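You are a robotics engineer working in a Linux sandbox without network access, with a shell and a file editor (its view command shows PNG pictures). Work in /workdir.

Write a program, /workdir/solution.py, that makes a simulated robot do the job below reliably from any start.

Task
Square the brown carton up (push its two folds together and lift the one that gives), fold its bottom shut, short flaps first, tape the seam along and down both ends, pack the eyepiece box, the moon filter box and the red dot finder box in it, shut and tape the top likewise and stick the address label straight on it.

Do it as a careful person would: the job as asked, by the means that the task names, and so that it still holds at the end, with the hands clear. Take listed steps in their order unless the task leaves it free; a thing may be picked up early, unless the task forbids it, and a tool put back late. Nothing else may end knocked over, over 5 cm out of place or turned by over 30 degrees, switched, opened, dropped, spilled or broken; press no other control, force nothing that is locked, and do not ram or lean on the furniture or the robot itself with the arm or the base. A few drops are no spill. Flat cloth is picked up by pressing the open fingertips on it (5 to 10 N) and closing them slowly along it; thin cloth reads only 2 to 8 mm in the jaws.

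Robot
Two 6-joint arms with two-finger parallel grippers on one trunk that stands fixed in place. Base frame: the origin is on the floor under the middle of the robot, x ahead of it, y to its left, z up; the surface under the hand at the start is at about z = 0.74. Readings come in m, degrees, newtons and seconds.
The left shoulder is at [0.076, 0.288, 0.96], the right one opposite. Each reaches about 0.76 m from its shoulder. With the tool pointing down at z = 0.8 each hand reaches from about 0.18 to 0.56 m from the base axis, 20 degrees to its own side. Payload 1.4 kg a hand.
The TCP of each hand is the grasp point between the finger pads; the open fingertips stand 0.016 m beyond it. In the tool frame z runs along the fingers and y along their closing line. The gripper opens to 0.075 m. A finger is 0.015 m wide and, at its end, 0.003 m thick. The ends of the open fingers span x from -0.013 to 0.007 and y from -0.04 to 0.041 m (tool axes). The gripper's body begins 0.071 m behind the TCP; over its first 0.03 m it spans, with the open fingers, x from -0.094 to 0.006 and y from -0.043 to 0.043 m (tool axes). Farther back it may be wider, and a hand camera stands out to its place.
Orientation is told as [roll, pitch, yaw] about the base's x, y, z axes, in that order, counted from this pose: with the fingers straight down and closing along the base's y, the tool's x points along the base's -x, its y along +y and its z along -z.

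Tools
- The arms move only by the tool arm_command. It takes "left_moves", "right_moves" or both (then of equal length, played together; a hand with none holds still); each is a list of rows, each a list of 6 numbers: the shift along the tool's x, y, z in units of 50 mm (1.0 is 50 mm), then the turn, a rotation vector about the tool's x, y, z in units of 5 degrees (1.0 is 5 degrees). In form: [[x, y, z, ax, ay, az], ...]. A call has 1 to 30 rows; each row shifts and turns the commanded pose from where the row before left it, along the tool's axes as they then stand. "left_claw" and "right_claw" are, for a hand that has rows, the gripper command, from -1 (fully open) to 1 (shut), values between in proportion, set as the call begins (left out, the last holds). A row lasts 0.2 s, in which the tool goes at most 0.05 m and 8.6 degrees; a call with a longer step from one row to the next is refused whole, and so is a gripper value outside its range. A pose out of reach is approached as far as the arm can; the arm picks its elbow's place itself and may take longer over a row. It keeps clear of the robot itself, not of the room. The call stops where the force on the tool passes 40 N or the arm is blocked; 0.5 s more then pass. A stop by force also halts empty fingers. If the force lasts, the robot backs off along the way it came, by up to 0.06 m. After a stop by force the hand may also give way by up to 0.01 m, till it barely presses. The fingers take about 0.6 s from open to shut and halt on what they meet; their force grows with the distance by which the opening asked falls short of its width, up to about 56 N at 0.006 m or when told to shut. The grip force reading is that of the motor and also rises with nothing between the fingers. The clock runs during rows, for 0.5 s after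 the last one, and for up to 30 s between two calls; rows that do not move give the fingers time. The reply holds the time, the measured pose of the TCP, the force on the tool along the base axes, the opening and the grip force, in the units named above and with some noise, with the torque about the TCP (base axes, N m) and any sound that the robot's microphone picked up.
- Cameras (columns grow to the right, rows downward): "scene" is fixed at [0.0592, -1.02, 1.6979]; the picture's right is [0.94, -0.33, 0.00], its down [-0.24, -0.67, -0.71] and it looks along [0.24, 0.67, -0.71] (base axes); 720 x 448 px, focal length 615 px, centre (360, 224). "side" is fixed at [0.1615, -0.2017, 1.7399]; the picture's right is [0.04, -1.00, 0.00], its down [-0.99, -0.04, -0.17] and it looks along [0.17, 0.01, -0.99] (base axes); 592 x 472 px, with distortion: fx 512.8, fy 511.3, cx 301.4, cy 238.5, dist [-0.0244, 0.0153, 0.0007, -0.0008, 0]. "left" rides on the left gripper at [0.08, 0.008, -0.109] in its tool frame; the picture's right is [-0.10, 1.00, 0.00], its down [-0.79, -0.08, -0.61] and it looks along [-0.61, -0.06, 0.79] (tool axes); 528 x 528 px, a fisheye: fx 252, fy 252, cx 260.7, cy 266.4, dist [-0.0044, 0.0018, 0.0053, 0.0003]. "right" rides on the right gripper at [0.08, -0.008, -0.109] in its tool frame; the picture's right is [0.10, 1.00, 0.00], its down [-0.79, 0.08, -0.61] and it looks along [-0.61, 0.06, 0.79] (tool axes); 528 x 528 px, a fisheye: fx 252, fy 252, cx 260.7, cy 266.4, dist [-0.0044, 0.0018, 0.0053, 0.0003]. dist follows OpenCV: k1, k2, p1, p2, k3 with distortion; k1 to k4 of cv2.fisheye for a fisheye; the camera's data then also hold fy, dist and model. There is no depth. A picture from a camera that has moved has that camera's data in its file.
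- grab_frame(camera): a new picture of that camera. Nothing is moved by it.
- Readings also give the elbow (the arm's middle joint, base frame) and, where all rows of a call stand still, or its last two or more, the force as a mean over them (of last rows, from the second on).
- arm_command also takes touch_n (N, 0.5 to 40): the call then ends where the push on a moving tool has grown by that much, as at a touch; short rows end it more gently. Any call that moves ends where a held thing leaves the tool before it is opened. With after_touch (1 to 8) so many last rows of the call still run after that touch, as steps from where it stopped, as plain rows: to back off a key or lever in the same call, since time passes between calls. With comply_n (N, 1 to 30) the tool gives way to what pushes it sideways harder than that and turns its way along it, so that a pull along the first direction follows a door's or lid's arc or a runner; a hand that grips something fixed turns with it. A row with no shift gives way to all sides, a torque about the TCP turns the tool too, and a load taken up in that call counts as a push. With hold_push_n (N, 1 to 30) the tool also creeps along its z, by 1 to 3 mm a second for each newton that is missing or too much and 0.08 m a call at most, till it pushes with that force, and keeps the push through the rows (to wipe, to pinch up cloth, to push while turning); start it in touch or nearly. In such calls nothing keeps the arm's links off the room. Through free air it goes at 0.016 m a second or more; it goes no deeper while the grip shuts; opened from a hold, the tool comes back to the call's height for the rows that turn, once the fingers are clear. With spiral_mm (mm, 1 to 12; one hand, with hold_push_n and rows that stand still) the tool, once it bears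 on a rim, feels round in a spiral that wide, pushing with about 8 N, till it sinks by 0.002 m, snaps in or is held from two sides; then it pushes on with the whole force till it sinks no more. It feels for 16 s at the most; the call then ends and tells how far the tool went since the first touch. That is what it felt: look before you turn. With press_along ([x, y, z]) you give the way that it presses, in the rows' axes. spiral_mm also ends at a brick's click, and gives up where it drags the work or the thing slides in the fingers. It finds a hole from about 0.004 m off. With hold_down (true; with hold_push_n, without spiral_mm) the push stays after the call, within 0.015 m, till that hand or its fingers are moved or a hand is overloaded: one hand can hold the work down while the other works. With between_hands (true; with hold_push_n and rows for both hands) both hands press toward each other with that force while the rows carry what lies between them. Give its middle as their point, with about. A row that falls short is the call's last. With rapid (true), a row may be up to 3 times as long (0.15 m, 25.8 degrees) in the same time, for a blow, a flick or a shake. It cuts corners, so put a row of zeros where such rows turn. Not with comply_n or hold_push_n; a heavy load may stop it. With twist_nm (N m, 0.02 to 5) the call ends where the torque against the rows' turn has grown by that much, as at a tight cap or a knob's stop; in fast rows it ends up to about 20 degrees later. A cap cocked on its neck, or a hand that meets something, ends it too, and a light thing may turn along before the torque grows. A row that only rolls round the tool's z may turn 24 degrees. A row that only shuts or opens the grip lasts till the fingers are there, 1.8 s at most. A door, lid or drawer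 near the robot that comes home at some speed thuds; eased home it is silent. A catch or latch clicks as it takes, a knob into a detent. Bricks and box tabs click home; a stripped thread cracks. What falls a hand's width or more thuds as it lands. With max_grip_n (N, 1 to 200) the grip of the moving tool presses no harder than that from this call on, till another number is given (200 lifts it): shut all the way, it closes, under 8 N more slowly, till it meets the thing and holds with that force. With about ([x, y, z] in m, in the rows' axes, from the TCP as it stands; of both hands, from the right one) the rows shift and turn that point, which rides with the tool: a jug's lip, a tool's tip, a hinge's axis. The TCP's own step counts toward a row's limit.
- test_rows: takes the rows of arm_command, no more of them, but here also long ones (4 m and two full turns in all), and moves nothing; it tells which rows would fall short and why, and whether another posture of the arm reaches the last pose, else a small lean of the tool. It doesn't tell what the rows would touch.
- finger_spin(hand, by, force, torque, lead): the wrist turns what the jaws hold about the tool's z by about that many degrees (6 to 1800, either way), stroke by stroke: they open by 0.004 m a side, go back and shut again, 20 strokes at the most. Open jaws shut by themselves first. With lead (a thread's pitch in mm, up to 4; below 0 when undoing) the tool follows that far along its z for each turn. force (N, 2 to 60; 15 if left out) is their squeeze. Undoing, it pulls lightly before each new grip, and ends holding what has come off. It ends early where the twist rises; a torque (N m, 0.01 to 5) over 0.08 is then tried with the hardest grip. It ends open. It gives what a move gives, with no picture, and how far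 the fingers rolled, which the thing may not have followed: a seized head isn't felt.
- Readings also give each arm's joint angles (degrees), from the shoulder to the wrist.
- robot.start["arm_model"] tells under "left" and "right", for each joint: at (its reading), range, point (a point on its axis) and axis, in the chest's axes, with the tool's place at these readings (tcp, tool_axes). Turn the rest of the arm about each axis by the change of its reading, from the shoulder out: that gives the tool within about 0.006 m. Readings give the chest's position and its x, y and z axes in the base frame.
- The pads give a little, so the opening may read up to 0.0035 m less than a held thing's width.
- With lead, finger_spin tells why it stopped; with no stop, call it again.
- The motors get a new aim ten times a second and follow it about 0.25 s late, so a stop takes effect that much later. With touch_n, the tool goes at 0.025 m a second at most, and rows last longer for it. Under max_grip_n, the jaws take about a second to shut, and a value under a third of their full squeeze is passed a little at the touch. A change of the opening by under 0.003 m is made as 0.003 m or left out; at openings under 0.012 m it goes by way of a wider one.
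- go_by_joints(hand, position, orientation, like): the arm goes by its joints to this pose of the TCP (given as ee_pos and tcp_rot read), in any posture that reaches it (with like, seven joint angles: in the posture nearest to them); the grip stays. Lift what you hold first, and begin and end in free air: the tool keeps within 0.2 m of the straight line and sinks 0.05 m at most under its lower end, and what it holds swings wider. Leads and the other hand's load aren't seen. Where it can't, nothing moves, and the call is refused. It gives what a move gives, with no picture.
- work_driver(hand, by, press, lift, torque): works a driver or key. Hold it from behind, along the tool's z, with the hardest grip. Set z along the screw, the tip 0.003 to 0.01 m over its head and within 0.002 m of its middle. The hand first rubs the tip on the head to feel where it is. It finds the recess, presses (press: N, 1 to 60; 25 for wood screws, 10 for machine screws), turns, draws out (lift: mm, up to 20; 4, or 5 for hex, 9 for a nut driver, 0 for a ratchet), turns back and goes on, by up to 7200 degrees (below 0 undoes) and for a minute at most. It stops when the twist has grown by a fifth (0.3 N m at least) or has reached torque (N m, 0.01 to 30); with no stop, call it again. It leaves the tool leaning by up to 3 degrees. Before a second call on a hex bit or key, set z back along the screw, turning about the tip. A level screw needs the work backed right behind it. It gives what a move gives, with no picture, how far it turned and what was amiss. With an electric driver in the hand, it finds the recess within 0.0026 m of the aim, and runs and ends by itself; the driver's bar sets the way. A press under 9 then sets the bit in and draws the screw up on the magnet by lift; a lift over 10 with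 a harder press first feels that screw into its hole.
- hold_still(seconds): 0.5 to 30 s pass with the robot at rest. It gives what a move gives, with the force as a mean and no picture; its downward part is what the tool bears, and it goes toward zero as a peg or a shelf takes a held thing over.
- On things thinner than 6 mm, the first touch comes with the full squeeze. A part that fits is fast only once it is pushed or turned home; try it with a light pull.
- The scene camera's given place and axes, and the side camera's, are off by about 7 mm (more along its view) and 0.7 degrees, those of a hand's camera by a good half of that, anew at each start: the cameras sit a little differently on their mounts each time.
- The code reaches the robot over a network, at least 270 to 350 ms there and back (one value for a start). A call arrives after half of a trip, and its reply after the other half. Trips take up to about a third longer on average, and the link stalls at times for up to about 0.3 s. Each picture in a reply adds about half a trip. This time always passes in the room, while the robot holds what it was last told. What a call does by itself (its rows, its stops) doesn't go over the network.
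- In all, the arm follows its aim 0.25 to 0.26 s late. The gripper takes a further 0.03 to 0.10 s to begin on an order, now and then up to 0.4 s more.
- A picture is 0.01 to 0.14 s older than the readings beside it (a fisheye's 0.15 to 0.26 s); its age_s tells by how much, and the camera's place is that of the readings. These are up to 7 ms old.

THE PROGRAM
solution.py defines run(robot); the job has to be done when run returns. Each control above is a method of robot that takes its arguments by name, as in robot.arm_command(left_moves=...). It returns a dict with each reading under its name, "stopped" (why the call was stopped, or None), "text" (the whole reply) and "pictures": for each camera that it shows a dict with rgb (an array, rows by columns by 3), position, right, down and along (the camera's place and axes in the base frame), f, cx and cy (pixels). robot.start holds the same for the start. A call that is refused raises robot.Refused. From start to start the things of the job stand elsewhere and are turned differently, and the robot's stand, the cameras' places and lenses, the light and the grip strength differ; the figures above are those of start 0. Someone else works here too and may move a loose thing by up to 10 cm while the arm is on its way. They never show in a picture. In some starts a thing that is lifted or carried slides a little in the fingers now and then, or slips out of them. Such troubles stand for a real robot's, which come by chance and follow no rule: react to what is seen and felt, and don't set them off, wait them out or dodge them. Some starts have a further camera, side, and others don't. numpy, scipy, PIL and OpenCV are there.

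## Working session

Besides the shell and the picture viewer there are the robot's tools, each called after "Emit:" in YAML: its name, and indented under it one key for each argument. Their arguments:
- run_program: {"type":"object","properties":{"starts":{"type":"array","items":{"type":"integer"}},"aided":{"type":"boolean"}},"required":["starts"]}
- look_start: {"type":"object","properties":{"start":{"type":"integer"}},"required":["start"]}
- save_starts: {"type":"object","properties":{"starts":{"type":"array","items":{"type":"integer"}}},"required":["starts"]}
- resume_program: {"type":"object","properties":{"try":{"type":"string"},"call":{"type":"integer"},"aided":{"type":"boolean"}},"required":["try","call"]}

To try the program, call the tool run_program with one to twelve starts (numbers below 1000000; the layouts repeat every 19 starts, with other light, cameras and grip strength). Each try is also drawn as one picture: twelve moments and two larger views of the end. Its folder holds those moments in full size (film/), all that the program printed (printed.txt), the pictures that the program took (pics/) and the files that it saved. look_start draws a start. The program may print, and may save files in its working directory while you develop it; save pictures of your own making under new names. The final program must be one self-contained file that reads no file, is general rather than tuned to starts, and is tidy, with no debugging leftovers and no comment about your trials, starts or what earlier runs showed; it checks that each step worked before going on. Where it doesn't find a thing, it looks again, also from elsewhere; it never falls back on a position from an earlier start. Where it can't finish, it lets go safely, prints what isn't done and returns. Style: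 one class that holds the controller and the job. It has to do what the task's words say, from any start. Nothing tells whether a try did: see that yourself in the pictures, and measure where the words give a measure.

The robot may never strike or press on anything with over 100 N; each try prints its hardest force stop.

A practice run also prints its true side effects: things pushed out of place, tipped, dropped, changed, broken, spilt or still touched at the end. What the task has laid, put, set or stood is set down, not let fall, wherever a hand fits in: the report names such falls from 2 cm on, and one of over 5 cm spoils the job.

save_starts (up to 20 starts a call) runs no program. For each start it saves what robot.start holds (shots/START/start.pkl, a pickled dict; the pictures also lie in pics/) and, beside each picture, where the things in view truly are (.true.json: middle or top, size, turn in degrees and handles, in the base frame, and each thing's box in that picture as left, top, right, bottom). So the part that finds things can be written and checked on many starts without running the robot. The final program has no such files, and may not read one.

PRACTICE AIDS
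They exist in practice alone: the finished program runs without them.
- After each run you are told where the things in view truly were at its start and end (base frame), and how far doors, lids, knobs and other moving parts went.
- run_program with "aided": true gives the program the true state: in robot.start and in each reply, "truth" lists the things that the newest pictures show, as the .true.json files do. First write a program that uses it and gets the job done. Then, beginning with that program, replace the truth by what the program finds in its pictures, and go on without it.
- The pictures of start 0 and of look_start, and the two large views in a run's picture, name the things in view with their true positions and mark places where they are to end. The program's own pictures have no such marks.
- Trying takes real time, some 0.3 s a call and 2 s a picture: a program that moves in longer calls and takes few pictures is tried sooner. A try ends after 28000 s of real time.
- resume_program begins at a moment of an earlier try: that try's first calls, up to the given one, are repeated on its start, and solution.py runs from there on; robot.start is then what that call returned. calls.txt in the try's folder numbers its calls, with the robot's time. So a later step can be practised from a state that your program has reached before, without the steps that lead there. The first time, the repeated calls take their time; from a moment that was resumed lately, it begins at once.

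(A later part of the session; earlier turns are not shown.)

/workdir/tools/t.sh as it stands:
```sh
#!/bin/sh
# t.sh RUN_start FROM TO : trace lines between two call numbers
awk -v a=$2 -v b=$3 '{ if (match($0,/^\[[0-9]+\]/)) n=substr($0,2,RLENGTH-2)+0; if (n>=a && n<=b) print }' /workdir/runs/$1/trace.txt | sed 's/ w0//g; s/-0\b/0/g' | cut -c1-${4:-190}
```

```bash
cd /workdir; for k in eye moo red; do echo $k; grep -h "stowed.* $k " runs/081_start*/trace.txt | cut -d' ' -f6- | sed 's/seen //; s/true //' | tr '\n' '|'; echo; done; cat tools/s.sh; tools/s.sh 081_start172 0 500 170 | head -150
```

```text
eye
sc68 -8,-29 10,-30 z27 y4 t5|sc55 -7,27 6,25 z26 y0 t0|sc72 -10,-25 6,-30 z27 y0 t4|sc68 -8,-25 12,-23 z28 y-1 t5|sc29 -6,22 13,20 z28 y-5 t5|sc65 -4,-25 14,-22 z28 y1 t5|sc68  157,-240 z22 y-27 t0|sc78 -6,-32 8,-26 z26 y3 t0|sc22  15,22 z28 y-5 t5|sc35 7,9 15,22 z28 y-5 t5|sc78 -4,-24 12,-23 z28 y0 t5|sc62 1,-30 15,-22 z28 y1 t6|sc45 -4,-21 10,-21 z27 y1 t5|sc64 -3,-37 11,-37 z28 y1 t5|
moo
sc58 -18,-45 -58,-50 z20 y1 t0|sc21 -7,27 -58,47 z20 y-4 t0|sc8 -6,43 -58,47 z20 y-4 t0|sc49 -17,-41 -54,-48 z20 y2 t0|sc70 -9,-39 -47,-39 z20 y0 t0|sc3 -6,22 -46,42 z20 y-1 t0|sc7 -4,41 -46,42 z20 y-1 t0|sc51 -4,-46 -48,-41 z20 y0 t0|sc67 -8,-31 -50,-38 z20 y-1 t0|sc11 7,9 -43,43 z20 y-1 t0|sc19 0,40 -43,43 z20 y-1 t0|sc59 -7,-43 -47,-43 z20 y-1 t0|sc52 -6,-40 -48,-35 z20 y-4 t0|sc33 -13,-47 -56,-44 z20 y1 t0|sc53 -5,-39 -47,-40 z20 y1 t0|
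red
sc67 -23,-21 -8,-23 z68 y3 t5|sc61 -6,43 8,10 z116 y-1 t13|sc58 -6,43 7,15 z127 y-2 t13|sc62 -6,43 7,12 z117 y-2 t13|sc62 -6,43 7,14 z117 y-1 t13|sc62 -6,43 4,11 z129 y-1 t14|sc79 -6,43 143,-267 z83 y-34 t0|sc74 -6,43 142,-272 z78 y-35 t1|sc41 -17,-19 1,-19 z69 y1 t4|sc55 -13,-14 6,-12 z69 y0 t5|sc63 -11,12 5,10 z69 y-3 t5|sc63 -10,-15 3,-8 z69 y0 t5|sc47 -8,-43 2,-19 z68 y-1 t0|sc61 1,8 19,9 z70 y-2 t5|sc43 -2,-16 8,-15 z69 y0 t5|sc58 -0,-19 13,-12 z70 y3 t6|sc61 -3,-20 7,-18 z69 y2 t5|sc68 -6,-14 8,-13 z69 y2 t5|
#!/bin/sh
# s.sh RUN_start [FROM TO] : only the summary lines of a trace
awk -v a=${2:-0} -v b=${3:-9999} '{ if (match($0,/^\[[0-9]+\]/)) n=substr($0,2,RLENGTH-2)+0; else if (n>=a && n<=b) print }' /workdir/runs/$1/trace.txt | grep -v "heard: rip" | sed -E "s/'//g; s/: /:/g; s/ guess.*//; s/\{.*(lB|fB|bB|rB|lT|fT|bT|rT).*\}/&/; s/cpu.*//; s/  +/ /g" | cut -c1-${4:-130}
 survey eye -5,1 y1 gun -0,5 y2 fee -6,3 y1 car -0,2 sign 693,-170
== 16 0 t=16 
 find 19 gun sc68 at 523,-505,769 y-10 err -1,2,0 y0.9
 19 park l0.2/t18a150c119
 20 take r1.3/t0a-180c180
 stayed True 24 gun sc65 at 523,-505,769 y-10 err -1,2,0 y0.9 aim 1,0 y0
 28 put rinf/t0a150c180
 find 38 gun sc63 at 500,-596,769 y-25 err -0,4,-1 y1.4
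 track 42 sc60 at 426,-284,746 y-76 err -0,-2,-0 y0.7 W2/2 fl 0,0,0,0 {}
 42 drag l0.7/t27a110c43 r0.3/t9a-90c-105
 track 49 sc58 at 417,-299,746 y-100 err -4,1,-0 y0.8 W2/2 fl 0,0,0,0 {}
 49 push_f l16.8/t30a87c170 r5.8/t6a-100c170
 > stopped in row 6 (left hand):the force on the tool passed its limit at 40 N (the readings are from after the stop); the commanded pose is now the measured one
 > stopped in row 17 (left hand):the arm was blocked (hand on something outside); the commanded pose is now the measured one
 track 62 sc60 at 419,-296,749 y-103 err -6,-3,3 y0.4 W4/2 fl 0,0,0,0 {}
 62 push_f l17.9/t31a91c167 r4.6/t6a-103c167
 > stopped in row 7 (left hand):the force on the tool passed its limit at 40 N (the readings are from after the stop); the commanded pose is now the measured one
 > stopped in row 17 (left hand):the arm was blocked (hand on something outside); the commanded pose is now the measured one
 track 75 sc59 at 420,-295,749 y-109 err -5,-1,3 y0.8 W4/2 fl 0,0,0,0 {}
 75 drag l0.8/t27a130c-136 r0.2/t9a-30c-105
 track 82 sc60 at 416,-298,749 y-100 err -3,1,3 y0.9 W4/2 fl 0,0,0,0 {}
 82 push_f l15.1/t30a87c170 r6.3/t6a-100c170
 > stopped in row 17 (left hand):the arm was blocked (hand on something outside); the commanded pose is now the measured one
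 > stopped in row 13 (left hand):the force on the tool passed its limit at 40 N (the readings are from after the stop); the commanded pose is now the measured one
 track 96 sc62 at 423,-305,753 y-106 err -5,-1,3 y0.4 W7/5 fl 0,0,0,0 {}
 let go at 96
 track 101 sc59 at 423,-306,753 y-106 err -5,-2,3 y0.3 W7/5 fl 0,0,0,0 {}
 101 drag l1.0/t27a130c-136 r0.2/t9a-90c-105
 track 108 sc60 at 415,-301,753 y-101 err -4,-3,5 y-0.2 W7/3 fl 0,0,0,0 {}
 108 push_f l22.4/t31a92c169 r11.6/t6a-101c169
 > stopped in row 17 (left hand):the arm was blocked (hand on something outside); the commanded pose is now the measured one
 track 122 sc58 at 401,-346,810 y-102 err -3,7,-0 y0.3 W63/63 fl 0,0,0,0 {}
 122 overbe l1.3/t54a101c-167 r2.9/t0a-180c-120
 track 132 sc55 at 408,-313,818 y-102 err -5,-3,-0 y0.7 W88/88 fl 0,0,0,0 {}
== 132 1 t=321 
 132 stand_ l3.1/t56a-0c-0 r0.1/t18a180c-104
 track 146 sc64,23 at 425,-178,866 y126 err -2,2,0 y1.2 W90/90 fl 1,0,-0,1 {}
== 146 2 t=379 
 146 bend l0.7/t36a82c24 r1.1/t54a-112c-148
 track 163 sc65 at 429,-182,866 y125 err -4,-0,0 y0.4 W88/87 fl 2,56,-2,2 {lB:56}
 163 bend r5.8/t54a-135c-160 l0.0/t18a90c59
 track 183 sc65 at 427,-174,866 y126 err -3,-1,0 y0.1 W86/86 fl -0,56,-0,36 {lB:56, rB:36}
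 183 bend l0.5/t36a98c88 r4.9/t45a-103c-126
 track 202 sc65 at 427,-170,866 y127 err -4,0,0 y1.1 W88/88 fl -1,93,-0,91 {lB:92, rB:90}
== 202 3 t=478 
 202 bend l1.5/t54a101c131 r0.2/t54a-112c-77
 track 222 sc61 at 420,-177,866 y125 err -2,2,0 y-0.1 W88/88 fl 50,94,2,89 {lB:92, bB:51, rB:90}
 222 bend r1.7/t27a-150c-60 l0.1/t45a116c160
 track 237 sc66 at 420,-176,866 y126 err -3,-0,0 y0.8 W88/87 fl 51,91,43,89 {lB:92, fB:46, bB:51, rB:90}
== 237 4 t=533 
 find 240 gun sc64 at 499,-597,769 y-25 err -1,3,-1 y1.1
 240 park l0.6/t18a-150c164
 241 take r1.4/t0a-180c180
 stayed True 245 gun sc63 at 499,-597,769 y-25 err -1,3,-1 y1.1 aim 3,0 y0
 249 put rinf/t0a-172c-180
 find 259 gun sc64 at 484,-483,769 y64 err -1,5,0 y0.3
 259 park l0.0/t18a-150c164
 260 take r2.4/t10a-180c-0
 stayed True 266 gun sc73 at 484,-483,769 y64 err -1,5,0 y0.3 aim 2,-0 y-0
 270 lay_ta r1.6/t10a179c0 l0.8/t36a126c126
 lineup 276 sc66,58 seen 8,8,1 turn -0,1,1 true 6,7,3
 276 lay_ta l0.8/t36a126c126
 lineup 293 sc61,65 seen 0,12,0 turn -2,0,-2 true 5,10,3
 293 lay_ta l1.3/t72a90c175
 edge 302 bias -6,-8,3
 > heard:snap
 311 put rinf/t10a179c0
 track 322 sc59 at 418,-175,866 y125 err -3,1,0 y0.4 W88/87 fl 87,90,89,90 {lB:92, fB:90, bB:90, rB:90}
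 taped 80,81,81,72,71,66,61,47,48,47
== 322 5 t=698 
 swing to 490,-180,818 y-70
 322 swing l0.4/t54a112c-171 r1.4/t72a-109c-179
 track 342 sc63,25 at 492,-172,818 y-72 err -3,6,-0 y1.3 W90/87 fl 0,0,0,0 {lB:90, fB:90, bB:90, rB:90}
== 342 6 t=742 
 342 stand_ l3.6/t49a-0c-0 r0.2/t18a180c-104
 track 357 sc61,20 at 447,-142,793 y156 err -2,3,1 y2.0 W92/87 fl 1,1,-1,1 {lB:90, fB:90, bB:90, rB:90}
== 357 7 t=774 
 find 360 eyep sc78 at 480,22,771 y-58 err -7,-1,0 y0.6
 360 park r0.2/t18a180c-104
 361 take l22.2/t0a-180c90
 stayed True 367 eyep sc58 at 480,22,771 y-58 err -7,-1,0 y0.6 aim 2,0 y-1
 371 put linf/t1a-139c90
 find 381 eyep sc78 at 380,250,762 y-28 err -4,2,0 y1.1
 381 park r0.1/t18a180c-104
 382 take l5.1/t17a-90c90
 stayed True 386 eyep sc74 at 380,250,762 y-28 err -4,2,0 y1.1 aim 1,-3 y-1
 390 lower_ l7.9/t17a-90c90
 stayed True 395 cart sc62 at 447,-142,793 y156 aim -1,-6 y-3
 track 405 sc68 at 443,-147,793 y155 err -5,-2,1 y0.9 W92/87 fl -0,-1,2,2 {lB:90, fB:90, bB:90, rB:90}
 stowed 405 eye sc55 seen -7,27 true 6,25 z26 y0 t0
== 405 8 t=859 
 find 408 moon sc36 at 446,84,762 y-58 err -5,1,0 y1.0
 408 park r0.1/t18a180c-104
 409 take l12.5/t8a-90c90
 stayed True 414 moon sc59 at 446,84,762 y-58 err -5,1,0 y1.0 aim -2,-1 y-0
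 418 lower_ l7.5/t8a90c-90
 stayed True 423 cart sc68 at 443,-147,793 y155 aim 0,0 y-1
 track 433 sc71 at 442,-146,793 y155 err -3,-1,1 y0.6 W93/87 fl -1,-2,1,0 {lB:90, fB:90, bB:90, rB:90}
 stowed 433 moo sc21 seen -7,27 true -58,47 z20 y-4 t0
 let go at 433
 track 438 sc68 at 443,-145,793 y155 err -3,-0,1 y0.7 W93/87 fl -2,-2,3,1 {lB:90, fB:90, bB:90, rB:90}
 find 449 moon sc8 at 465,-203,783 y-26 err -12,9,23 y4.0
 stowed 449 moo sc8 seen -6,43 true -58,47 z20 y-4 t0
== 449 9 t=922 
 find 452 red sc80 at 410,143,769 y-58 err -5,0,0 y0.6
 452 park r0.3/t18a180c-119
 453 take l5.9/t17a-90c90
 stayed True 457 red sc79 at 410,143,769 y-58 err -5,0,0 y0.6 aim -1,-1 y0
 462 lower_ l4.1/t17a91c-90
 stayed True 468 cart sc61 at 443,-145,793 y155 aim -1,-0 y-0
 stowed 471 red sc61 seen -6,43 true 8,10 z116 y-1 t13
 let go at 471
 472 put linf/t17a91c-90
 track 482 sc64 at 442,-144,793 y154 err -4,0,1 y-0.1 W94/87 fl -3,-2,3,0 {lB:90, fB:90, bB:90, rB:90}
 find 485 red sc79 at 412,145,769 y-58 err -5,1,0 y0.5
 485 park r0.2/t18a180c-104
 486 take l5.0/t17a-90c90
 stayed True 490 red sc72 at 412,145,769 y-58 err -5,1,0 y0.5 aim 1,0 y-0
 494 lower_ l9.6/t17a91c-90
 stayed True 500 cart sc58 at 442,-144,793 y154 aim -0,-0 y-0
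```

View /workdir/runs/081_start172/film.png

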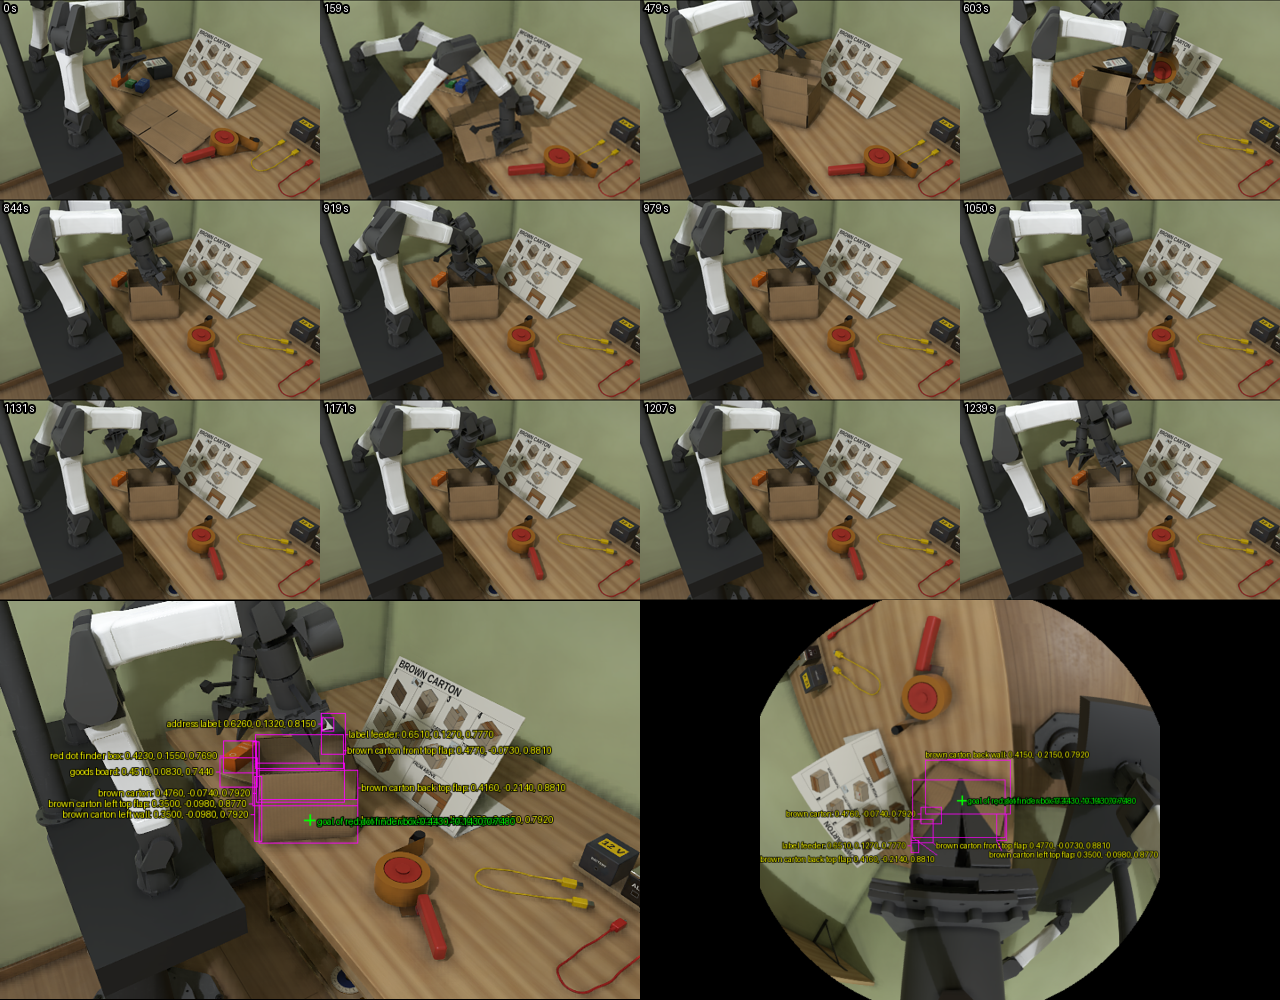

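```bash
cd /workdir; tools/t.sh 081_start172 49 62 190; echo; tools/t.sh 081_start172 462 472 190; echo; tools/s.sh 080_start153 0 140 150 | head -30
```

```text
[50] 105 travel |l 458,-105,781 e0,0,2 F-5,4,0 |r 382,-488,783 e0,3,3 F-2,1,1 
[51] 107 feel |l 454,-103,757 e2,-9,24 F1,-1,0 |r 380,-487,764 e5,-3,18 F0,1,0 
     > stopped in row 6 (left hand): the force on the tool passed its limit at 40 N (the readings are from after the stop); the commanded pose is now the measured one
[52] 110 push_f |l 452,-101,754 e6,16,3 F-4,5,3 |r 386,-455,768 e-5,-26,1 F0,-6,-1 C=442,-209,744,-101,1
[53] 115 push_f |l 449,-103,758 e66,118,-92 F-1,1,0 |r 386,-457,781 e9,-136,-3 F-1,0,0 C=440,-213,742,-101,0
     > stopped in row 17 (left hand): the arm was blocked (hand on something outside); the commanded pose is now the measured one
[54] 120 push_f |l 435,-156,799 e2,-10,19 F1,-1,0 |r 394,-364,865 e-2,7,-4 F0,-1,-1 C=439,-217,742,-101,0
[55] 123 push_f |l 448,-107,764 e2,-13,16 F-2,1,3 |r 386,-439,769 e4,18,9 F3,0,5 
[56] 124 push_f |l 451,-90,773 e-3,-3,-13 F1,0,-1 |r 378,-446,785 e-7,14,-9 F1,0,-1 C=442,-220,742,-103,0
[57] 128 travel |l 461,-141,916 e7,4,-10 F0,-1,-1 |r 394,-318,994 e0,-2,0 F-1,0,-1 
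  track 62 sc60 at 419,-296,749 y-103 err -6,-3,3 y0.4 W4/2 fl 0,0,0,0 {} guess 2,2,3 y-2
  62 push_f l17.9/t31a91c167 r4.6/t6a-103c167

[462] 945 take |l 390,133,848 e-4,-1,-10 F-2,0,-2 w40 |r 329,-399,1029 e4,2,0 F1,0,1 held -5,-4,0 red d=428,151,820,120,1
  462 lower_ l4.1/t17a91c-90
[463] 948 travel |l 406,-174,997 e-4,4,-1 F0,1,-1 w40 |r 329,-399,1029 e4,2,-1 F0,0,1 held -4,-1,3 red d=436,-143,970,153,23
[464] 950 close_ |l 405,-174,996 e-5,4,-1 F0,1,-2 w40 |r 329,-399,1029 e4,2,-1 F1,0,-1 held -5,-2,2 
[465] 951 close_ |l 408,-172,997 e-6,1,-1 F-3,3,-2 w40 |r 329,-399,1029 e4,2,-1 F1,-1,0 held -4,-1,3 red d=438,-142,970,153,23
[466] 952 close_ |l 409,-175,998 e-4,3,-1 F-3,3,-4 w40 |r 329,-399,1029 e4,2,-1 F1,0,0 held -4,-3,2 red d=440,-144,973,153,23
  stayed True 468 cart sc61 at 443,-145,793 y155 aim -1,0 y0
[469] 955 close_ |l 404,-186,893 e-2,4,1 F-3,4,-2 w40 |r 329,-399,1029 e4,2,-1 F1,0,1 held -8,-4,1 red d=434,-151,866,153,13
[470] 956 close_ |l 408,-187,899 e-2,2,0 F-3,3,-2 w40 |r 329,-399,1029 e4,2,-1 F0,0,0 held -5,-4,1 red d=437,-154,872,153,14
[471] 958 close_ |l 405,-185,884 e-4,4,-18 F3,-3,0 w40 |r 329,-399,1029 e4,2,-1 F1,-1,1 held -8,-3,2 red d=434,-150,856,153,13
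  stowed 471 red sc61 seen -6,43 true 8,10 z116 y-1 t13
  let go at 471
[472] 959 let_go |l 401,-177,934 e-4,0,-1 F-4,4,-3 w40 |r 323,-399,1081 e1,2,-2 F-1,1,-1 held -4,-3,1 red d=428,-144,908,153,12
  472 put linf/t17a91c-90

 survey eye -4,-0 y1 gun -1,3 y1 fee -4,1 y0 car -4,1 sign 694,-173
== 16 0 t=15 
 find 19 gun sc67 at 522,-506,769 y-10 err -2,1,0 y0.5
 19 park l0.3/t18a150c119
 20 take r1.3/t0a-180c180
 stayed True 25 gun sc61 at 522,-506,769 y-10 err -2,1,0 y0.5 aim 1,-0 y-0
 29 put rinf/t0a170c-180
 find 40 gun sc59 at 516,-609,769 y-25 err 0,3,-1 y0.9
 track 44 sc60 at 422,-283,746 y-76 err -4,-1,-0 y0.7 W2/2 fl 0,0,0,0 {}
 44 drag l0.7/t27a110c43 r0.3/t9a-90c-105
 track 51 sc59 at 423,-300,746 y-100 err -4,-1,-0 y0.4 W2/2 fl 0,0,0,0 {}
 51 push_f l17.2/t31a94c170 r6.1/t6a-100c170
 > stopped in row 18 (left hand):the arm was blocked; the commanded pose is now the measured one
 track 64 sc62 at 418,-305,749 y-106 err -7,-6,3 y0.1 W5/2 fl 0,0,0,0 {}
 64 drag l0.9/t27a130c-136 r0.2/t9a-90c-105
 track 71 sc60 at 416,-300,749 y-100 err -6,-7,3 y-0.2 W5/2 fl 0,0,0,0 {}
 71 push_f l15.0/t30a87c170 r5.2/t6a-100c170
 > stopped in row 17 (left hand):the arm was blocked; the commanded pose is now the measured one
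 track 85 sc58 at 408,-353,812 y-103 err -5,1,-0 y0.5 W65/65 fl 0,0,0,0 {}
 85 overbe l0.2/t54a90c180 r2.9/t6a167c-120
 track 95 sc54 at 415,-318,818 y-103 err -6,-0,-0 y0.1 W88/88 fl 0,0,0,0 {}
== 95 1 t=213 
 95 stand_ l3.3/t42a-0c-0 r0.1/t18a180c-104
 track 109 sc67,19 at 427,-194,866 y125 err -3,-0,0 y-0.4 W89/89 fl 1,0,2,1 {}
== 109 2 t=269 
 109 bend l2.1/t36a176c-129 r0.9/t63a-111c-131
 track 125 sc68 at 428,-195,866 y125 err -3,-2,0 y-0.3 W88/88 fl 1,55,-0,2 {lB:55}
 125 bend r4.4/t54a-124c-164 l0.2/t27a90c-138
```

```bash
cd /workdir; cat src/f_control.py
```

```text
# ---------------------------------------------------------------- the controller and the job

FAST, STEADY, GENTLE = 0.24, 0.09, 0.045
FLEX = vec(0.18, 0.07, 0.05, 0.07, 0.25, 0.2)  # By this share of its lag a loaded joint stays behind its reading.
JOINT_FRICTION = np.radians([0.22, 0.55, 0.55, 0.45, 0.4, 0.4])
SURVEY = (((0.33, 0.2, 1.02), (0, -10, 0)), ((0.42, 0.25, 0.96), (0, 0, 0)), ((0.4, 0.15, 1.0), (-40, -20, 0)),
          ((0.38, 0.1, 1.0), (-30, -15, 20)), ((0.4, 0.1, 1.0), (-85, -45, 0)))
SIDES = {LEFT: vec(-0.3, 1, 1.1), RIGHT: vec(0.1, -1, 1.1)}
OTHER_SIDES = {LEFT: vec(-0.6, 0.5, 1.3), RIGHT: vec(-0.7, -0.6, 1.2)}
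ABOVE = {LEFT: Z, RIGHT: SIDES[RIGHT]}

Load = namedtuple("Load", "name hand origin opening")


class Unfinished(Exception):
    """A step that could not be done."""


class Job:
    def __init__(self, robot):
        self.robot, self.reading = robot, robot.start
        self.calibration = Calibration()
        self.hands = {name: Hand(name, self.calibration, OPEN) for name in HANDS}
        self.aim = {name: self.read_joints(name) for name in HANDS}
        self.play = {name: np.zeros(6) for name in HANDS}
        self.things = {name: Thing(parts, (0.15, 0.41, TABLE)) for name, parts in (("table", table_parts), ("wall", wall_parts))}
        self.sounds, self.astray, self.load, self.gun_home, self.misses = "", set(), None, None, []
        self.begun, self.failed, self.chosen = (), (), {}
        self.scene_eye = vec(*robot.start["pictures"]["scene"]["position"])

    # ------------------------------------------------------------ moving

    def call(self, control, **arguments):
        try:
            reply = getattr(self.robot, control)(**arguments)
        except self.robot.Refused as refusal:
            raise Unfinished(f"the robot refused {control}: {refusal}") from refusal
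        self.reading, self.sounds = {**self.reading, **reply}, self.sounds + reply.get("heard", "")
        return reply

    def read_joints(self, name):
        axes = Rotation.from_euler("xyz", self.reading[f"{name}_tcp_rot"], degrees=True).as_matrix() @ TOOL_DOWN
        return inverse(name, vec(*self.reading[f"{name}_ee_pos"]), axes)

    def joints(self, name):
        return self.read_joints(name) + self.calibration.offsets(name)

    def arm(self, name):
        return forward(name, self.joints(name))

    def spheres(self, name):
        return self.hands[name].spheres(self.joints(name))

    def boxes(self, *but):
        return TRUNK + [box for name, thing in self.things.items() if name not in but for box in thing.boxes]

    def move(self, paths, speed=FAST, rest=0, **options):
        """Leads the tools straight from one set of joint angles to the next. Returns whether nothing stopped them."""
        if not all(np.isfinite(path).all() for path in paths.values()):
            raise Unfinished("a place is out of reach")
        poses, aims = {}, {}
        for name, path in paths.items():
            aims[name] = [self.aim[name]]
            for order in self.hands[name].order(np.array(path)):
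                change = order - aims[name][-1] + self.play[name]
                self.play[name] = np.clip(self.play[name] + 2 * change, -JOINT_FRICTION, JOINT_FRICTION)
                aims[name].append(order + self.play[name])
            poses[name] = forward(name, np.array(aims[name]))
        spin = min(42, 15 + 150 * speed)
        times = np.max([np.maximum(norm(np.diff(arm.tcp, axis=0)) / speed, apart(arm.axes[1:], arm.axes[:-1]) / spin)
                        for arm in poses.values()], 0)
        times = np.r_[0, np.cumsum(times + 1e-6)]
        ticks = np.r_[np.linspace(0, times[-1], int(times[-1] / 0.2) + 2), [times[-1]] * rest]
        rows = {}
        for name, arm in poses.items():
            tcp, axes = interp1d(times, arm.tcp, axis=0)(ticks), Slerp(times, Rotation.from_matrix(arm.axes))(ticks)
            rows[name] = np.hstack([axes[:-1].inv().apply(np.diff(tcp, axis=0)) / 0.05,
                                    (axes[:-1].inv() * axes[1:]).as_rotvec(degrees=True) / 5])
            self.aim[name] = aims[name][-1]
        for first in range(0, len(ticks) - 1, 30):
            moves = {f"{name}_moves": rows[name][first:first + 30].tolist() for name in paths}
            claws = {f"{name}_claw": 1 if self.hands[name].held else 1 - 2 * self.hands[name].width / OPEN for name in paths}
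            reply = self.call("arm_command", **moves, **claws, **options)
            ended = reply["stopped"] or "out of reach" in reply["text"]
            if ended:
                self.astray.update(HANDS if reply["stopped"] else paths)
                self.aim.update({name: self.read_joints(name) for name in (HANDS if reply["stopped"] else paths)})
            self.check_hold()
            if ended:
                return False
        return True

    def check_hold(self):
        """Ends the step if the load has slipped out of the fingers, and notes that it lies somewhere below them."""
        if self.load and self.reading[f"{self.load.hand}_grip_width"] < self.hands[self.load.hand].width - 0.008:
            (name, hand, origin, opening), self.load = self.load, None
            arm = self.arm(hand)
            self.things[name] = origin.changed(slice(2), (arm.tcp + arm.axes @ self.hands[hand].held.centre)[:2])
            self.hands[hand] = self.hands[hand].set(opening)
            raise Unfinished(f"the {name} slipped out of the fingers")

    def routes(self, goals):
        """Moves that bring the hands to their goals through free air: together if they can, else one by one."""
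        boxes = self.boxes()
        for care, order in itertools.product(((0.025, 0.2), (0.008, 0.22), (0.008, 0.4)), itertools.permutations(goals)):
            now, paths = {name: self.joints(name) for name in HANDS}, {}
            for name in order:
                other = OTHER[name]
                path = route(self.hands[name], now[name], goals[name], boxes, self.hands[other].spheres(now[other]), *care)
                if path is None:
                    break
                paths[name], now[name] = resampled(path, 30), goals[name]
            else:
                if len(paths) == 2:
                    gaps = between_spheres(*(self.hands[name].spheres(path) for name, path in paths.items())).min(1)
                    if gaps.min() > min(0.03, gaps[0] - 0.003, gaps[-1] - 0.003):
                        return [paths]
                return [{name: path} for name, path in paths.items()]
        raise Unfinished("no free way was found for the hands")

    def travel(self, goals, rest=0):
        for _ in range(3):
            if all(self.move({name: path[1:] for name, path in paths.items()}, rest=rest) for paths in self.routes(goals)):
                for name in self.astray & set(goals):  # After a stop the commanded pose is known only roughly.
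                    self.astray.remove(name)
                    aim = forward(name, self.aim[name])
                    angles = Rotation.from_matrix(aim.axes @ TOOL_DOWN).as_euler("xyz", degrees=True)
                    self.call("go_by_joints", hand=name, position=aim.tcp.tolist(), orientation=angles.tolist())
                return
        raise Unfinished("the hands were stopped on their way")

    def plan(self, *reaches, but=(), beside=False):
        """Plans the reaches among all things but the named ones and, if asked, beside the other hand as it stands."""
        parked = [self.spheres(OTHER[reaches[0].hand.name])] if beside else []
        for reach in reaches:
            reach.prefer(self.joints(reach.hand.name))
            reach.shun(self.failed)
        return plan(reaches, self.boxes(*but), parked)

    def approach(self, reaches, rest=0):
        """Brings the hands of planned reaches to their first steps."""
        if any(reach.axes is None for reach in reaches):
            raise Unfinished("the hands cannot get at the work")
        self.hands.update({reach.hand.name: reach.hand for reach in reaches})
        self.travel({reach.hand.name: reach.joints(reach.steps[0])[0] for reach in reaches}, rest)

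    def begin(self, *reaches):
        """Begins a piece of work, and keeps its reaches in mind in case it fails."""
        self.begun = reaches
        self.approach(reaches)

    def where(self, reach, step, flex=0):
        """Where the point is that the hand is to bring to the step."""
        name = reach.hand.name
        arm = forward(name, self.joints(name) - flex * (self.aim[name] - self.read_joints(name)))
        return arm.tcp + reach.working_point(step, arm.axes)

    def follow(self, steps, speed=GENTLE, gain=0.0, rest=0, **options):
        """Takes each reach through its steps; with a gain, makes up for that share of the miss from then on."""
        done = self.move({reach.hand.name: [reach.joints(step)[1] for step in path] for reach, path in steps.items()},
                         speed, rest, **options)
        for reach, path in steps.items():
            reach.bias = np.clip(reach.bias + np.dot(gain, path[-1].point - self.where(reach, path[-1])), -0.03, 0.03)
        return done

    def close_in(self, steps, speed=GENTLE, within=0.0025, blocked=np.inf):
        """Brings each reach to its step in free air and returns the largest miss that is left."""
        for _ in range(3):
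            self.follow({reach: [step] for reach, step in steps.items()}, speed, gain=0.8)
            miss = max(norm(step.point - self.where(reach, step)) for reach, step in steps.items())
            if not within < miss < blocked:
                break
        return miss

    def settle(self, steps, speed=GENTLE):
        if self.close_in(steps, speed) > 0.02:
            raise Unfinished("a hand did not get to its place")

    def feel(self, steps, speed=0.035):
        """Presses on each step's place and, along the force, takes where the hand comes to rest for that place."""
        self.follow({reach: [step] for reach, step in steps.items()}, speed)
        for reach, step in steps.items():
            way = unit(step.force)
            reach.bias = reach.bias + way * dot(self.where(reach, step) - step.point - reach.bias, way)

    def withdraw(self, shifts, speed=0.12):
        """Shifts hands from where they are, with no push left in them, and says whether they got there."""
        goals = {name: inverse(name, self.arm(name).tcp + shift, self.arm(name).axes) for name, shift in shifts.items()}
        paths = {name: [goal] for name, goal in goals.items() if np.isfinite(goal).all()}
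        return bool(paths) and (self.move(paths, speed) or self.move(paths, speed)) and len(paths) == len(goals)

    def carry_on(self, reaches, first, last=None, speed=GENTLE, **options):
        return self.follow({reach: reach.steps[first:last] for reach in reaches}, speed, **options)

    # ------------------------------------------------------------ looking

    def view(self, camera):
        picture = self.call("grab_frame", camera=camera)["pictures"][camera]
        view = View(camera, picture, self.read_joints(camera) if camera in HANDS else None)
        view.readings = {name: (self.hands[name], self.read_joints(name)) for name in HANDS}
        return view

    def sight(self, views):
        sight = Sight(views, self.calibration)
        for view in sight.views:
            spheres = [hand.spheres(joints + self.calibration.offsets(name)) for name, (hand, joints) in view.readings.items()]
            view.mask(*(np.concatenate(column) for column in zip(*spheres)))
        return sight

    def face(self, target, sides, away):
        """Turns the hands' cameras to the target, as nearly as can be from the given sides."""
        at, reaches = vec(0.04, 0, away), []
        for name, side in sides.items():
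            toward = ANY @ unit(vec(0.08, 0, -0.109) - at)
            reaches.append(Reach(self.hands[name], [Step(target)], ANY, 12 * (1 - toward @ unit(side)), at, 0.03))
            reaches[-1].prefer(self.joints(name))
        line = Rotation.align_vectors([self.scene_eye - target], [X])[0].as_matrix()
        parked = [self.spheres(name) for name in HANDS if name not in sides]
        for clear in ([Box(target + 0.3 * line[:, 0], vec(0.3, 0.04, 0.04), line)], []):
            if plan(reaches, self.boxes() + clear, parked) < FEASIBLE:
                self.approach(reaches, rest=1)
                return

    def look(self, target, sides=SIDES, away=0.21):
        self.face(target, sides, away)
        return self.glance(sides)

    def glance(self, names=HANDS):
        return self.sight([self.view(camera) for camera in (*names, "scene")])

    def find_things(self, sight):
        """Each thing as the pictures show it, with the share of its outline that was found."""
        found = {name: self.find_box(sight, name) for name in GOODS}
        red = sight.spot("red", 0.03, (0.15, -0.7, 0.79), (0.7, -0.25, 0.79))
        for name, guess, spans in (
                ("board", Thing(solid, found["moon filter box"][0].centre * (X + Y) + (TABLE + BOARD[2] / 2) * Z,
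                                found["eyepiece box"][0].yaw, shape=BOARD), (0.016, 0.016, 10)),
                ("gun", Thing(gun_parts, (red[0] + 0.03, red[1], TABLE + 0.029), colour="red"), (0.11, 0.06, 30)),
                ("feeder", Thing(feeder_parts, (0.55, 0.18, TABLE + 0.075), -90, colour="white"), (0.15, 0.18, 45)),
                ("sign", Thing(sign_parts, (0.65, -0.15, TABLE), colour="white"), (0.15, 0.2, 0)),
                ("carton", Thing(carton_parts, (0.42, -0.2, GROUND + 0.0026), -80, 0, 90, [2] + [0] * 8), (0.15, 0.15, 30))):
            found[name] = sight.locate([guess], spans, others=[box for thing, _ in found.values() for box in thing.boxes])
        return found

    @staticmethod
    def find_box(sight, name):
        size, colour = GOODS[name]
        z = TABLE + BOARD[2] + size[2] / 2
        place = sight.spot(colour, 0.02, (0.15, -0.15, z), (0.65, 0.5, z))
        return sight.locate([Thing(solid, place, shape=size, colour=colour)], (0.016, 0.016, 90), count=2)

    def find_table(self, sight):
        """Finds the table's front edge and its end at the wall, which lie at about the same distances from the card."""
        table = Thing(table_parts, self.things["sign"].centre + vec(-0.385, 0.64, 0))
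        for index in (0, 1):
            table = sight.scan(table, index, table.state[index] + np.arange(-0.06, 0.06, 0.004), self.boxes("table", "wall"))
        self.things.update(table=table, wall=Thing(wall_parts, table.centre))

    def survey(self):
        """Looks at the table from several places, finds all things and calibrates the arms by what they saw."""
        for shift in (ZERO, vec(-0.04, 0.03, 0.04)):
            views = []
            for position, (yaw, pitch, roll) in SURVEY:
                self.travel({name: inverse(name, (position + shift) * vec(1, side, 1) + 0.07 * (side - 1) * Y,
                                           turn(Z, side * yaw) @ turn(Y, pitch) @ turn(X, side * roll) @ TOOL_DOWN)
                             for name, side in SIDE.items()}, rest=1)
                views += [self.view(name) for name in HANDS]
            for name in HANDS:
                self.calibration.learn_mounting([view for view in views if view.name == name])
            sight = self.sight(views + [self.view("scene")])
            sight.tie()
            found = self.find_things(sight)
            things, scores = sight.fit([thing for thing, _ in found.values()], [ON_TABLE] * len(found),
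                                       reaches=(8, 6, 4, 3, 2, 2), keep=True)
            if min(scores) > 0.4:
                sight.teach(self.calibration)
                self.things.update(zip(found, things))
                self.find_table(sight)
                return
        raise Unfinished("not all things were found on the table")

    def find_carton(self, sight, guesses, spans, scans):
        others, lies, opened = self.boxes("carton", "table"), guesses[0].state[5] > 0, len(guesses) > 1 or guesses[0].state[CORNER] > 15
        spread = np.r_[ON_TABLE + (0, 0, 0.005 * (lies and opened), 0), 0, 0, 5 * opened, [0 if lies else 3] * 8]
        carton, score = sight.locate(guesses, spans, spread, others, 5 if len(guesses) > 1 else 2)
        for index, values in scans:
            other = sight.scan(carton, index, values, others)
            if abs(other.state[index] - carton.state[index]) > 4:
                ((carton,), (score,)), ((other,), (better,)) = (sight.fit([each], [spread], others) for each in (carton, other))
                if better > score + 0.005:
                    carton, score = other, better
        if lies:
            corner = np.clip(carton.state[CORNER], 2, 135)
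            carton = carton.changed([2, CORNER], (GROUND + WIDTH / 2 * sin(corner), corner))
        return carton, score

    def track(self, *guesses, scans=(), instead=None, sides=SIDES, away=0.21):
        """Finds the carton near one of the guesses, or else as it is instead; scans holds (index, values) for unsure angles."""
        self.carton = guesses[0]
        for sides, least, turned in ((sides, 0.46, 35), (OTHER_SIDES, 0.38, 90)):
            sight, fits = self.look(self.carton.centre + 0.03 * Z, sides, away), []
            for spans in ((0.035, 0.035, 10), (0.14, 0.14, turned)):
                fits += [self.find_carton(sight, guesses, spans, scans)] + [self.find_carton(sight, [each], spans, ()) for each in [instead] if each]
                carton, score = max(fits, key=lambda pair: pair[1])
                if score > 0.5:
                    break
            if score > least:
                self.carton = carton
                return sight
        raise Unfinished("the carton was lost from sight")

    def look_around(self, sight, name, spread):
        """Places for a loose thing anywhere around its last one, each with its score."""
        thing, others = self.things[name], self.boxes(name, "table")
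        for guess in resting(thing, GOODS[name][0]) if name in GOODS else [thing]:
            found, score = sight.locate([guess], (0.13, 0.13, 90), spread, others, 5)
            if name not in GOODS:
                yield found, score
            elif (distance(found.centre * (X + Y) + TABLE * Z, self.things["board"].boxes) < 0.002) == (guess.centre[2] - guess.state[8] / 2 > GROUND):
                yield found, score - 0.05 * (guess.state[8] > GOODS[name][0][2])

    def find(self, name, hand):
        """Finds a loose thing anew: near where it was, or else anywhere around."""
        for sides, least in (({hand: SIDES[hand]}, 0.42), (OTHER_SIDES, 0.33), (ABOVE, 0.3)):
            thing, spread = self.things[name], ON_TABLE + (0, 0, 0.004 * (name in GOODS and len(sides) > 1), 0)
            sight = self.look(thing.centre, sides, 0.17)
            fits = [sight.locate([thing], (0.028, 0.028, 25), spread, self.boxes(name, "table"))]
            if fits[0][1] < 0.6:
                fits += self.look_around(sight, name, spread)
            found, score = max(fits, key=lambda pair: pair[1])
            if score > least:
                self.things[name] = found
                if len(sides) > 1 or norm(found.centre - thing.centre) < 0.03:
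                    return
        raise Unfinished(f"the {name} was lost from sight")

    def aim_at(self, name, reach):
        """Looks at a thing from the first step of the reach, and fits the reach to where its hand sees the thing."""
        self.settle({reach: reach.steps[0]})
        thing, sight, others = self.things[name], self.glance([reach.hand.name]), self.boxes(name, "table")
        found, score = sight.locate([thing], (0.014, 0.014, 6), others=others, count=2)
        if score < 0.45:
            found, score = max((found, score), sight.locate([thing], (0.11, 0.11, 20), others=others), key=lambda pair: pair[1])
        if score < 0.3 or norm(found.centre - thing.centre) > 0.025 or abs(found.yaw - thing.yaw) > 12:
            raise Unfinished(f"the {name} is no longer where it was")
        reach.move_with(thing, found)
        return found

    @property
    def carton(self):
        return self.things["carton"]

    @carton.setter
    def carton(self, carton):
        self.things["carton"] = carton
```

```bash
cd /workdir; sed -n 60,203p src/a_geometry.py; grep -n -A42 "^def squaring" src/e_strokes.py; grep -n -B1 -A14 "def share\|def redder" src/c_vision.py
```

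```text
def turn(axis, degrees):
    return Rotation.from_rotvec(np.multiply.outer(np.radians(degrees), axis)).as_matrix()


def wrapped(degrees, period=360):
    return (degrees + period / 2) % period - period / 2


def block(centre, size, axes=np.eye(3)):
    return Box(vec(*centre), vec(*size) / 2, axes)


def placed(boxes, origin, axes):
    return [Box(origin + axes @ box.centre, box.half, axes @ box.axes) for box in boxes]


def distance(points, boxes, most=0.13):
    """Signed distance from each point to the nearest box."""
    flat = np.ascontiguousarray(points.reshape(-1, 3).T, np.float32)
    low, high, nearest = flat.min(1), flat.max(1), np.full(flat.shape[1], most, np.float32)
    for centre, half, axes in boxes:
        if not (np.maximum(low - centre, centre - high) - np.abs(axes) @ half).max() > most:
            beyond = np.abs(np.float32(axes.T) @ flat - np.float32(centre @ axes)[:, None]) - np.float32(half)[:, None]
            nearest = np.minimum(nearest, np.sqrt((np.maximum(beyond, 0) ** 2).sum(0)) + np.minimum(beyond.max(0), 0))
    return nearest.reshape(points.shape[:-1])


def hidden(points, eye, boxes):
    """Whether a box stands between the eye and each point."""
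    result = np.zeros(len(points), bool)
    for centre, half, axes in boxes:
        start, way = (eye - centre) @ axes, (points - eye) @ axes + 1e-12
        inner = np.maximum(half - 0.0002, 0)
        near, far = (-inner - start) / way, (inner - start) / way
        enter, leave = np.minimum(near, far).max(1), np.maximum(near, far).min(1)
        result |= (enter < leave) & (enter < 1) & (leave > 0)
    return result


# ---------------------------------------------------------------- the arms

JOINT_RANGE = np.radians([[-148, 173], [-88, 118], [21.5, 169], [-88, 88], [2, 178], [-118, 118]])
JOINT_STIFFNESS = vec(80, 80, 80, 10, 10, 10)
UPPER_ARM, FOREARM, FOREARM_KINK = 0.264, 0.2522, np.radians(13.75)
TOOL_DOWN = np.diag([-1.0, 1.0, -1.0])
TIP = 0.016
OPEN = 0.075

Arm = namedtuple("Arm", "tcp axes pivots spindles")


def forward(hand, joints):
    """The tool's pose and each joint's place and axis, for one or many sets of joint angles."""
    side = SIDE[hand]
    q = np.moveaxis(joints, -1, 0)[..., None]
    out = X * np.cos(q[0]) - side * Y * np.sin(q[0])
    across = cross(Z, out)

    def pitched(angle):
        return out * np.sin(angle) + Z * np.cos(angle)

    base = vec(0.06, 0.3 * side, 0.96) + 0 * out
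    shoulder = base + 0.02 * out
    elbow = shoulder + UPPER_ARM * pitched(q[1])
    wrist = elbow + FOREARM * pitched(q[1] + q[2] - FOREARM_KINK)
    link = pitched(q[1] + q[2] + q[3])
    head = wrist + 0.074 * link
    z = link * np.sin(q[4]) - side * across * np.cos(q[4])
    unrolled = cross(across, link)
    x = unrolled * np.cos(q[5]) - side * cross(z, unrolled) * np.sin(q[5])
    return Arm(head + 0.1663 * z + 0.044 * x, np.stack([x, cross(z, x), z], -1),
               np.stack([base, shoulder, elbow, wrist, head, head], -2),
               np.stack([-side * Z + 0 * out, across, across, across, -side * unrolled, -side * z], -2))


def inverse(hand, tcp, axes):
    """Joint angles for one or many tool poses; NaN where the arm is too short."""
    side = SIDE[hand]
    x, z = axes[..., 0], axes[..., 2]
    head = tcp - 0.1663 * z - 0.044 * x - vec(0.06, 0.3 * side, 0.96)
    out = unit(head * vec(1, 1, 0))
    across = cross(Z, out)
    pitch = (np.arctan2(dot(z, out), z[..., 2]) + 1) % (2 * np.pi) - 1
    reach, rise = dot(head, out) - 0.02 - 0.074 * np.sin(pitch), head[..., 2] - 0.074 * np.cos(pitch)
    with np.errstate(invalid="ignore"):
        bend = np.arccos((reach ** 2 + rise ** 2 - UPPER_ARM ** 2 - FOREARM ** 2) / (2 * UPPER_ARM * FOREARM))
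    lift = np.arctan2(reach, rise) - np.arctan2(FOREARM * np.sin(bend), UPPER_ARM + FOREARM * np.cos(bend))
    unrolled = cross(across, out * np.sin(pitch)[..., None] + Z * np.cos(pitch)[..., None])
    return np.stack([-side * np.arctan2(out[..., 1], out[..., 0]), lift, bend + FOREARM_KINK,
                     pitch - lift - bend - FOREARM_KINK, np.arccos(np.clip(-side * dot(z, across), -1, 1)),
                     -side * np.arctan2(dot(x, cross(z, unrolled)), dot(x, unrolled))], -1)


def leeway(joints):
    """Degrees to the nearest joint limit; that of the elbow keeps it from being stretched."""
    room = np.minimum(joints - JOINT_RANGE[:, 0], JOINT_RANGE[:, 1] - joints)
    return np.degrees(np.nan_to_num(room.min(-1), nan=-1))


def levers(arm, point):
    """How fast a point on the hand moves with each joint."""
    return cross(arm.spindles, point[..., None, :] - arm.pivots)


def fingertip(axes, way, width=0.0):
    """The fingertips' foremost point along a way, from the TCP."""
    corners = [(x, y * (width / 2 + 0.003), TIP) for x in (-0.013, 0.007) for y in (-1, 1)]
    corners = vec(*corners) @ np.swapaxes(axes, -1, -2)
    weight = np.exp(corners @ unit(way) / 0.0007)[..., None]
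    return (weight * corners).sum(-2) / weight.sum(-2)


@lru_cache(64)
def hand_spheres(hand, width):
    """Spheres (x, y, z, radius; tool frame) that fill the fingers, the gripper's body and the camera."""
    spheres = []
    for depth, count in ((0.08, 2), (0.18, 3), (0.3, 3), (0.45, 4), (0.62, 4), (0.8, 5), (1.0, 5)):
        radius = 0.0015 + 0.0115 * depth
        for x, side in itertools.product(np.linspace(0.007 - radius, -0.007 - 0.080 * depth ** 1.25, count), (-1, 1)):
            spheres.append((x, side * (width / 2 + radius), 0.0145 - 0.0725 * depth, min(radius, 0.013 + 0.05 * x)))
    spheres += [(x, y, -0.074, 0.014) for x in np.linspace(-0.008, -0.081, 4) for y in np.linspace(-0.034, 0.034, 4)]
    spheres += [(-0.044, 0, z, 0.03) for z in (-0.1, -0.135, -0.17)]
    spheres += [(x, 0.008 * SIDE[hand], -0.113, 0.011) for x in np.linspace(0.005, 0.065, 6)]
    return vec(*spheres, (0.088, 0.008 * SIDE[hand], -0.117, 0.019))


def arm_spheres(hand, joints, tool):
    """Centres and radii of spheres that fill the whole arm, with the given ones on its tool."""
    arm = forward(hand, joints)
    base, shoulder, elbow, wrist, head, _ = np.moveaxis(arm.pivots, -2, 0)
    across, outward = arm.spindles[..., 1, :], SIDE[hand] * arm.spindles[..., 4, :]
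    knee = elbow + 0.058 * cross(unit(wrist - elbow), across) + 0.014 * unit(wrist - elbow)
    hinge = (elbow + knee) / 2 + 0.02 * unit(wrist - elbow)
    links = [(head + 0.045 * outward, head + 0.072 * outward, 2, 0.034), (wrist, head + 0.05 * outward, 2, 0.036),
             (knee, wrist, 7, 0.04), (hinge - 0.04 * across, hinge + 0.04 * across, 2, 0.05), (shoulder, elbow, 6, 0.045),
             (base - 0.045 * Z, base - 0.09 * Z, 2, 0.055)]
    centres = [start[..., None, :] + np.arange(count)[:, None] / (count - 1) * (end - start)[..., None, :] for start, end, count, _ in links]
    radii = [np.full(count, radius) for _, _, count, radius in links]
    carried = arm.tcp[..., None, :] + tool[:, :3] @ np.swapaxes(arm.axes, -1, -2)
    return np.concatenate([carried] + centres, -2), np.concatenate([tool[:, 3]] + radii)


TRUNK = [block((0.03, 0, 0.8175), (0.284, 0.864, 0.079)), block((-0.045, 0, 1.3), (0.06, 0.06, 0.9))]

50:def squaring(hands, carton, slant=-7):
51-    """One fingertip on the table pushes the low fold; the other, at a slant, pushes the opposite fold towards it and lifts it."""
52-    along, across, start = heading(carton.yaw), heading(carton.yaw + 90), carton.state[CORNER]
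53-    steps, slanted = {}, turn(across, (slant - 6) * (start < 15))
54-    for name, fold, way in zip(HANDS, folds(carton) - vec(PLY, 0.008)[:, None] * Z, (along, -along)):
55-        steps[name] = [Step(fold - 0.013 * way + 0.025 * Z, -Z), Step(fold - 0.013 * way, -Z, -2.5 * Z)]
56-    steps[LEFT] += [steps[LEFT][1], steps[LEFT][1]._replace(force=3 * along - 2.5 * Z)]
57-    steps[RIGHT] += [Step(fold + shift * along + 0.001 * Z, -Z) for shift in (0.013, -0.013 - OVERLAP)]
58-    for corner, push, shift, lean in ((2, 12, 0, 0), (5, 14, 0, 0), (6.5, 22, 0, 0), (7, 27, 0, 0), (12, 25, 0, 0), (22, 18, 0, 0),
59-                                      (32, 13, 0, 0), (45, 10, 0, 0), (60, 6, 0, 0), (72, 4, 0, 0), (83, 3, 0, 2),
60-                                      (83, 3, 0.001, 4), (86, 3, 0.07, 15), (100, 3, 0.1, 24), (114, 3, 0.1, 26)):
61-        low, high = folds(lying(carton, max(corner, start))) + shift * along
62-        push = min(push, 500 / start) * unit(high - low)
63-        steps[LEFT].append(Step(low + 0.014 * Z, along, push * (X + Y), turn(across, -lean)) if shift else
64-                           Step(low, along, push - 2 * Z, turn(across, -lean)))
65-        steps[RIGHT].append(Step(high - 0.008 * Z, -along, 0.4 * Z - push))
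66-    steps[RIGHT][:9] = [step._replace(twist=slanted) for step in steps[RIGHT][:9]]
67-    pitches, reaches = np.arange(-16, 17, 4), []
68-    for name, lean in ((LEFT, -30), (RIGHT, 6)):
69-        offered = leaning(along, pitches, turn(across, lean) @ turn(Z, carton.yaw + 90) @ BOTH_WAYS)
70-        reaches.append(Reach(hands[name].set(0), steps[name], offered, np.repeat(pitches / 8, 2) ** 2, berth=0.008))
71-    return reaches
72-
73-
74-def overbending(hands, carton):
75-    """The fingers' slanted back takes the upper fold far past square; the other hand keeps the carton from sliding."""
76-    along, across, low, start = heading(carton.yaw), heading(carton.yaw + 90), folds(carton)[0], carton.state[CORNER]
77-    stop, presser = [], []
78-    for corner, gap, force, lean, back, lift in (
79-            (start, 0.025, 0, 20, 0.02, 0.025), (start, 0.003, 0, 20, 0.01, 0), (start, 0, 1.5, 20, 0, 0),
80-            (max(start + 9, 80), 0, 3, 10, 0, 0), (95, 0, 4, 0, 0, 0), (110, 0, 5, -18, 0, 0), (110, 0, 5, -24, 0.02, 0.012),
81-            (112, 0, 5, -26, 0.14, 0.12), (125, 0, 6, -26, 0.15, 0.13), (138, 0, 6, -26, 0.15, 0.13),
82-            (115, 0, 1, -24, 0.15, 0.13), (90, 0.005, 0, -20, 0.15, 0.13), (80, 0.03, 0, -20, 0.15, 0.13)):
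83-        bent, twist = lying(carton, corner), turn(across, lean)
84-        way = twist @ unit(-0.9 * along - Z)
85-        stop.append(Step(low - back * along + lift * Z, along, (force / 2 * along - 2 * Z) * (back == 0), work=bent.boxes))
86-        presser.append(Step(folds(bent)[1] - (PLY + gap) * way, None, force * way, twist))
87-    square_on, angles = turn(Z, carton.yaw) @ BOTH_WAYS[1], range(-24, 25, 6)
88-    offered = leaning(along, angles, leaning(Z, angles, square_on))
89-    return [Reach(hands[LEFT].set(0), stop, ANY, berth=0.004),
90-            Reach(hands[RIGHT].set(0), presser, offered, (apart(offered, square_on) / 12) ** 2, vec(-0.035, 0, -0.004))]
91-
92-
260-
261:    def share(self, points, colour, boxes=()):
262-        """The share of the sightings of the points in which they have the colour."""
263-        seen = [sample(view.coloured(colour), view.project(points[view.sees(points, boxes)])) for view in self.views]
264-        return np.concatenate(seen + [[0]]).mean()
265-
266:    def redder(self, points, beside, normal):
267-        """By how much all points of a face are redder than those beside them, in the view that shows that best."""
268-        contrasts = [0.0]
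269-        for view in self.views:
270-            if unit(view.eye - points[0]) @ normal > 0.15 and view.sees(np.vstack([points, beside])).all():
271-                inner, outer = (np.log(sample(view.rgb, view.project(each)) + 10.0) @ vec(1, 0, -1) for each in (points, beside))
272-                contrasts.append(inner.min() - np.median(outer))
273-        return max(contrasts)
274-
275-    def spot(self, colour, radius, low, high):
276-        """The place within the bounds that has the colour, that far around, in the most views."""
277-        grid = np.mgrid[tuple(slice(a, b + 1e-6, 0.008) for a, b in zip(low, high))].reshape(3, -1).T
278-        votes, voters = 0, 0.5
279-        for view in self.views:
280-            pixels = view.project(grid)
```

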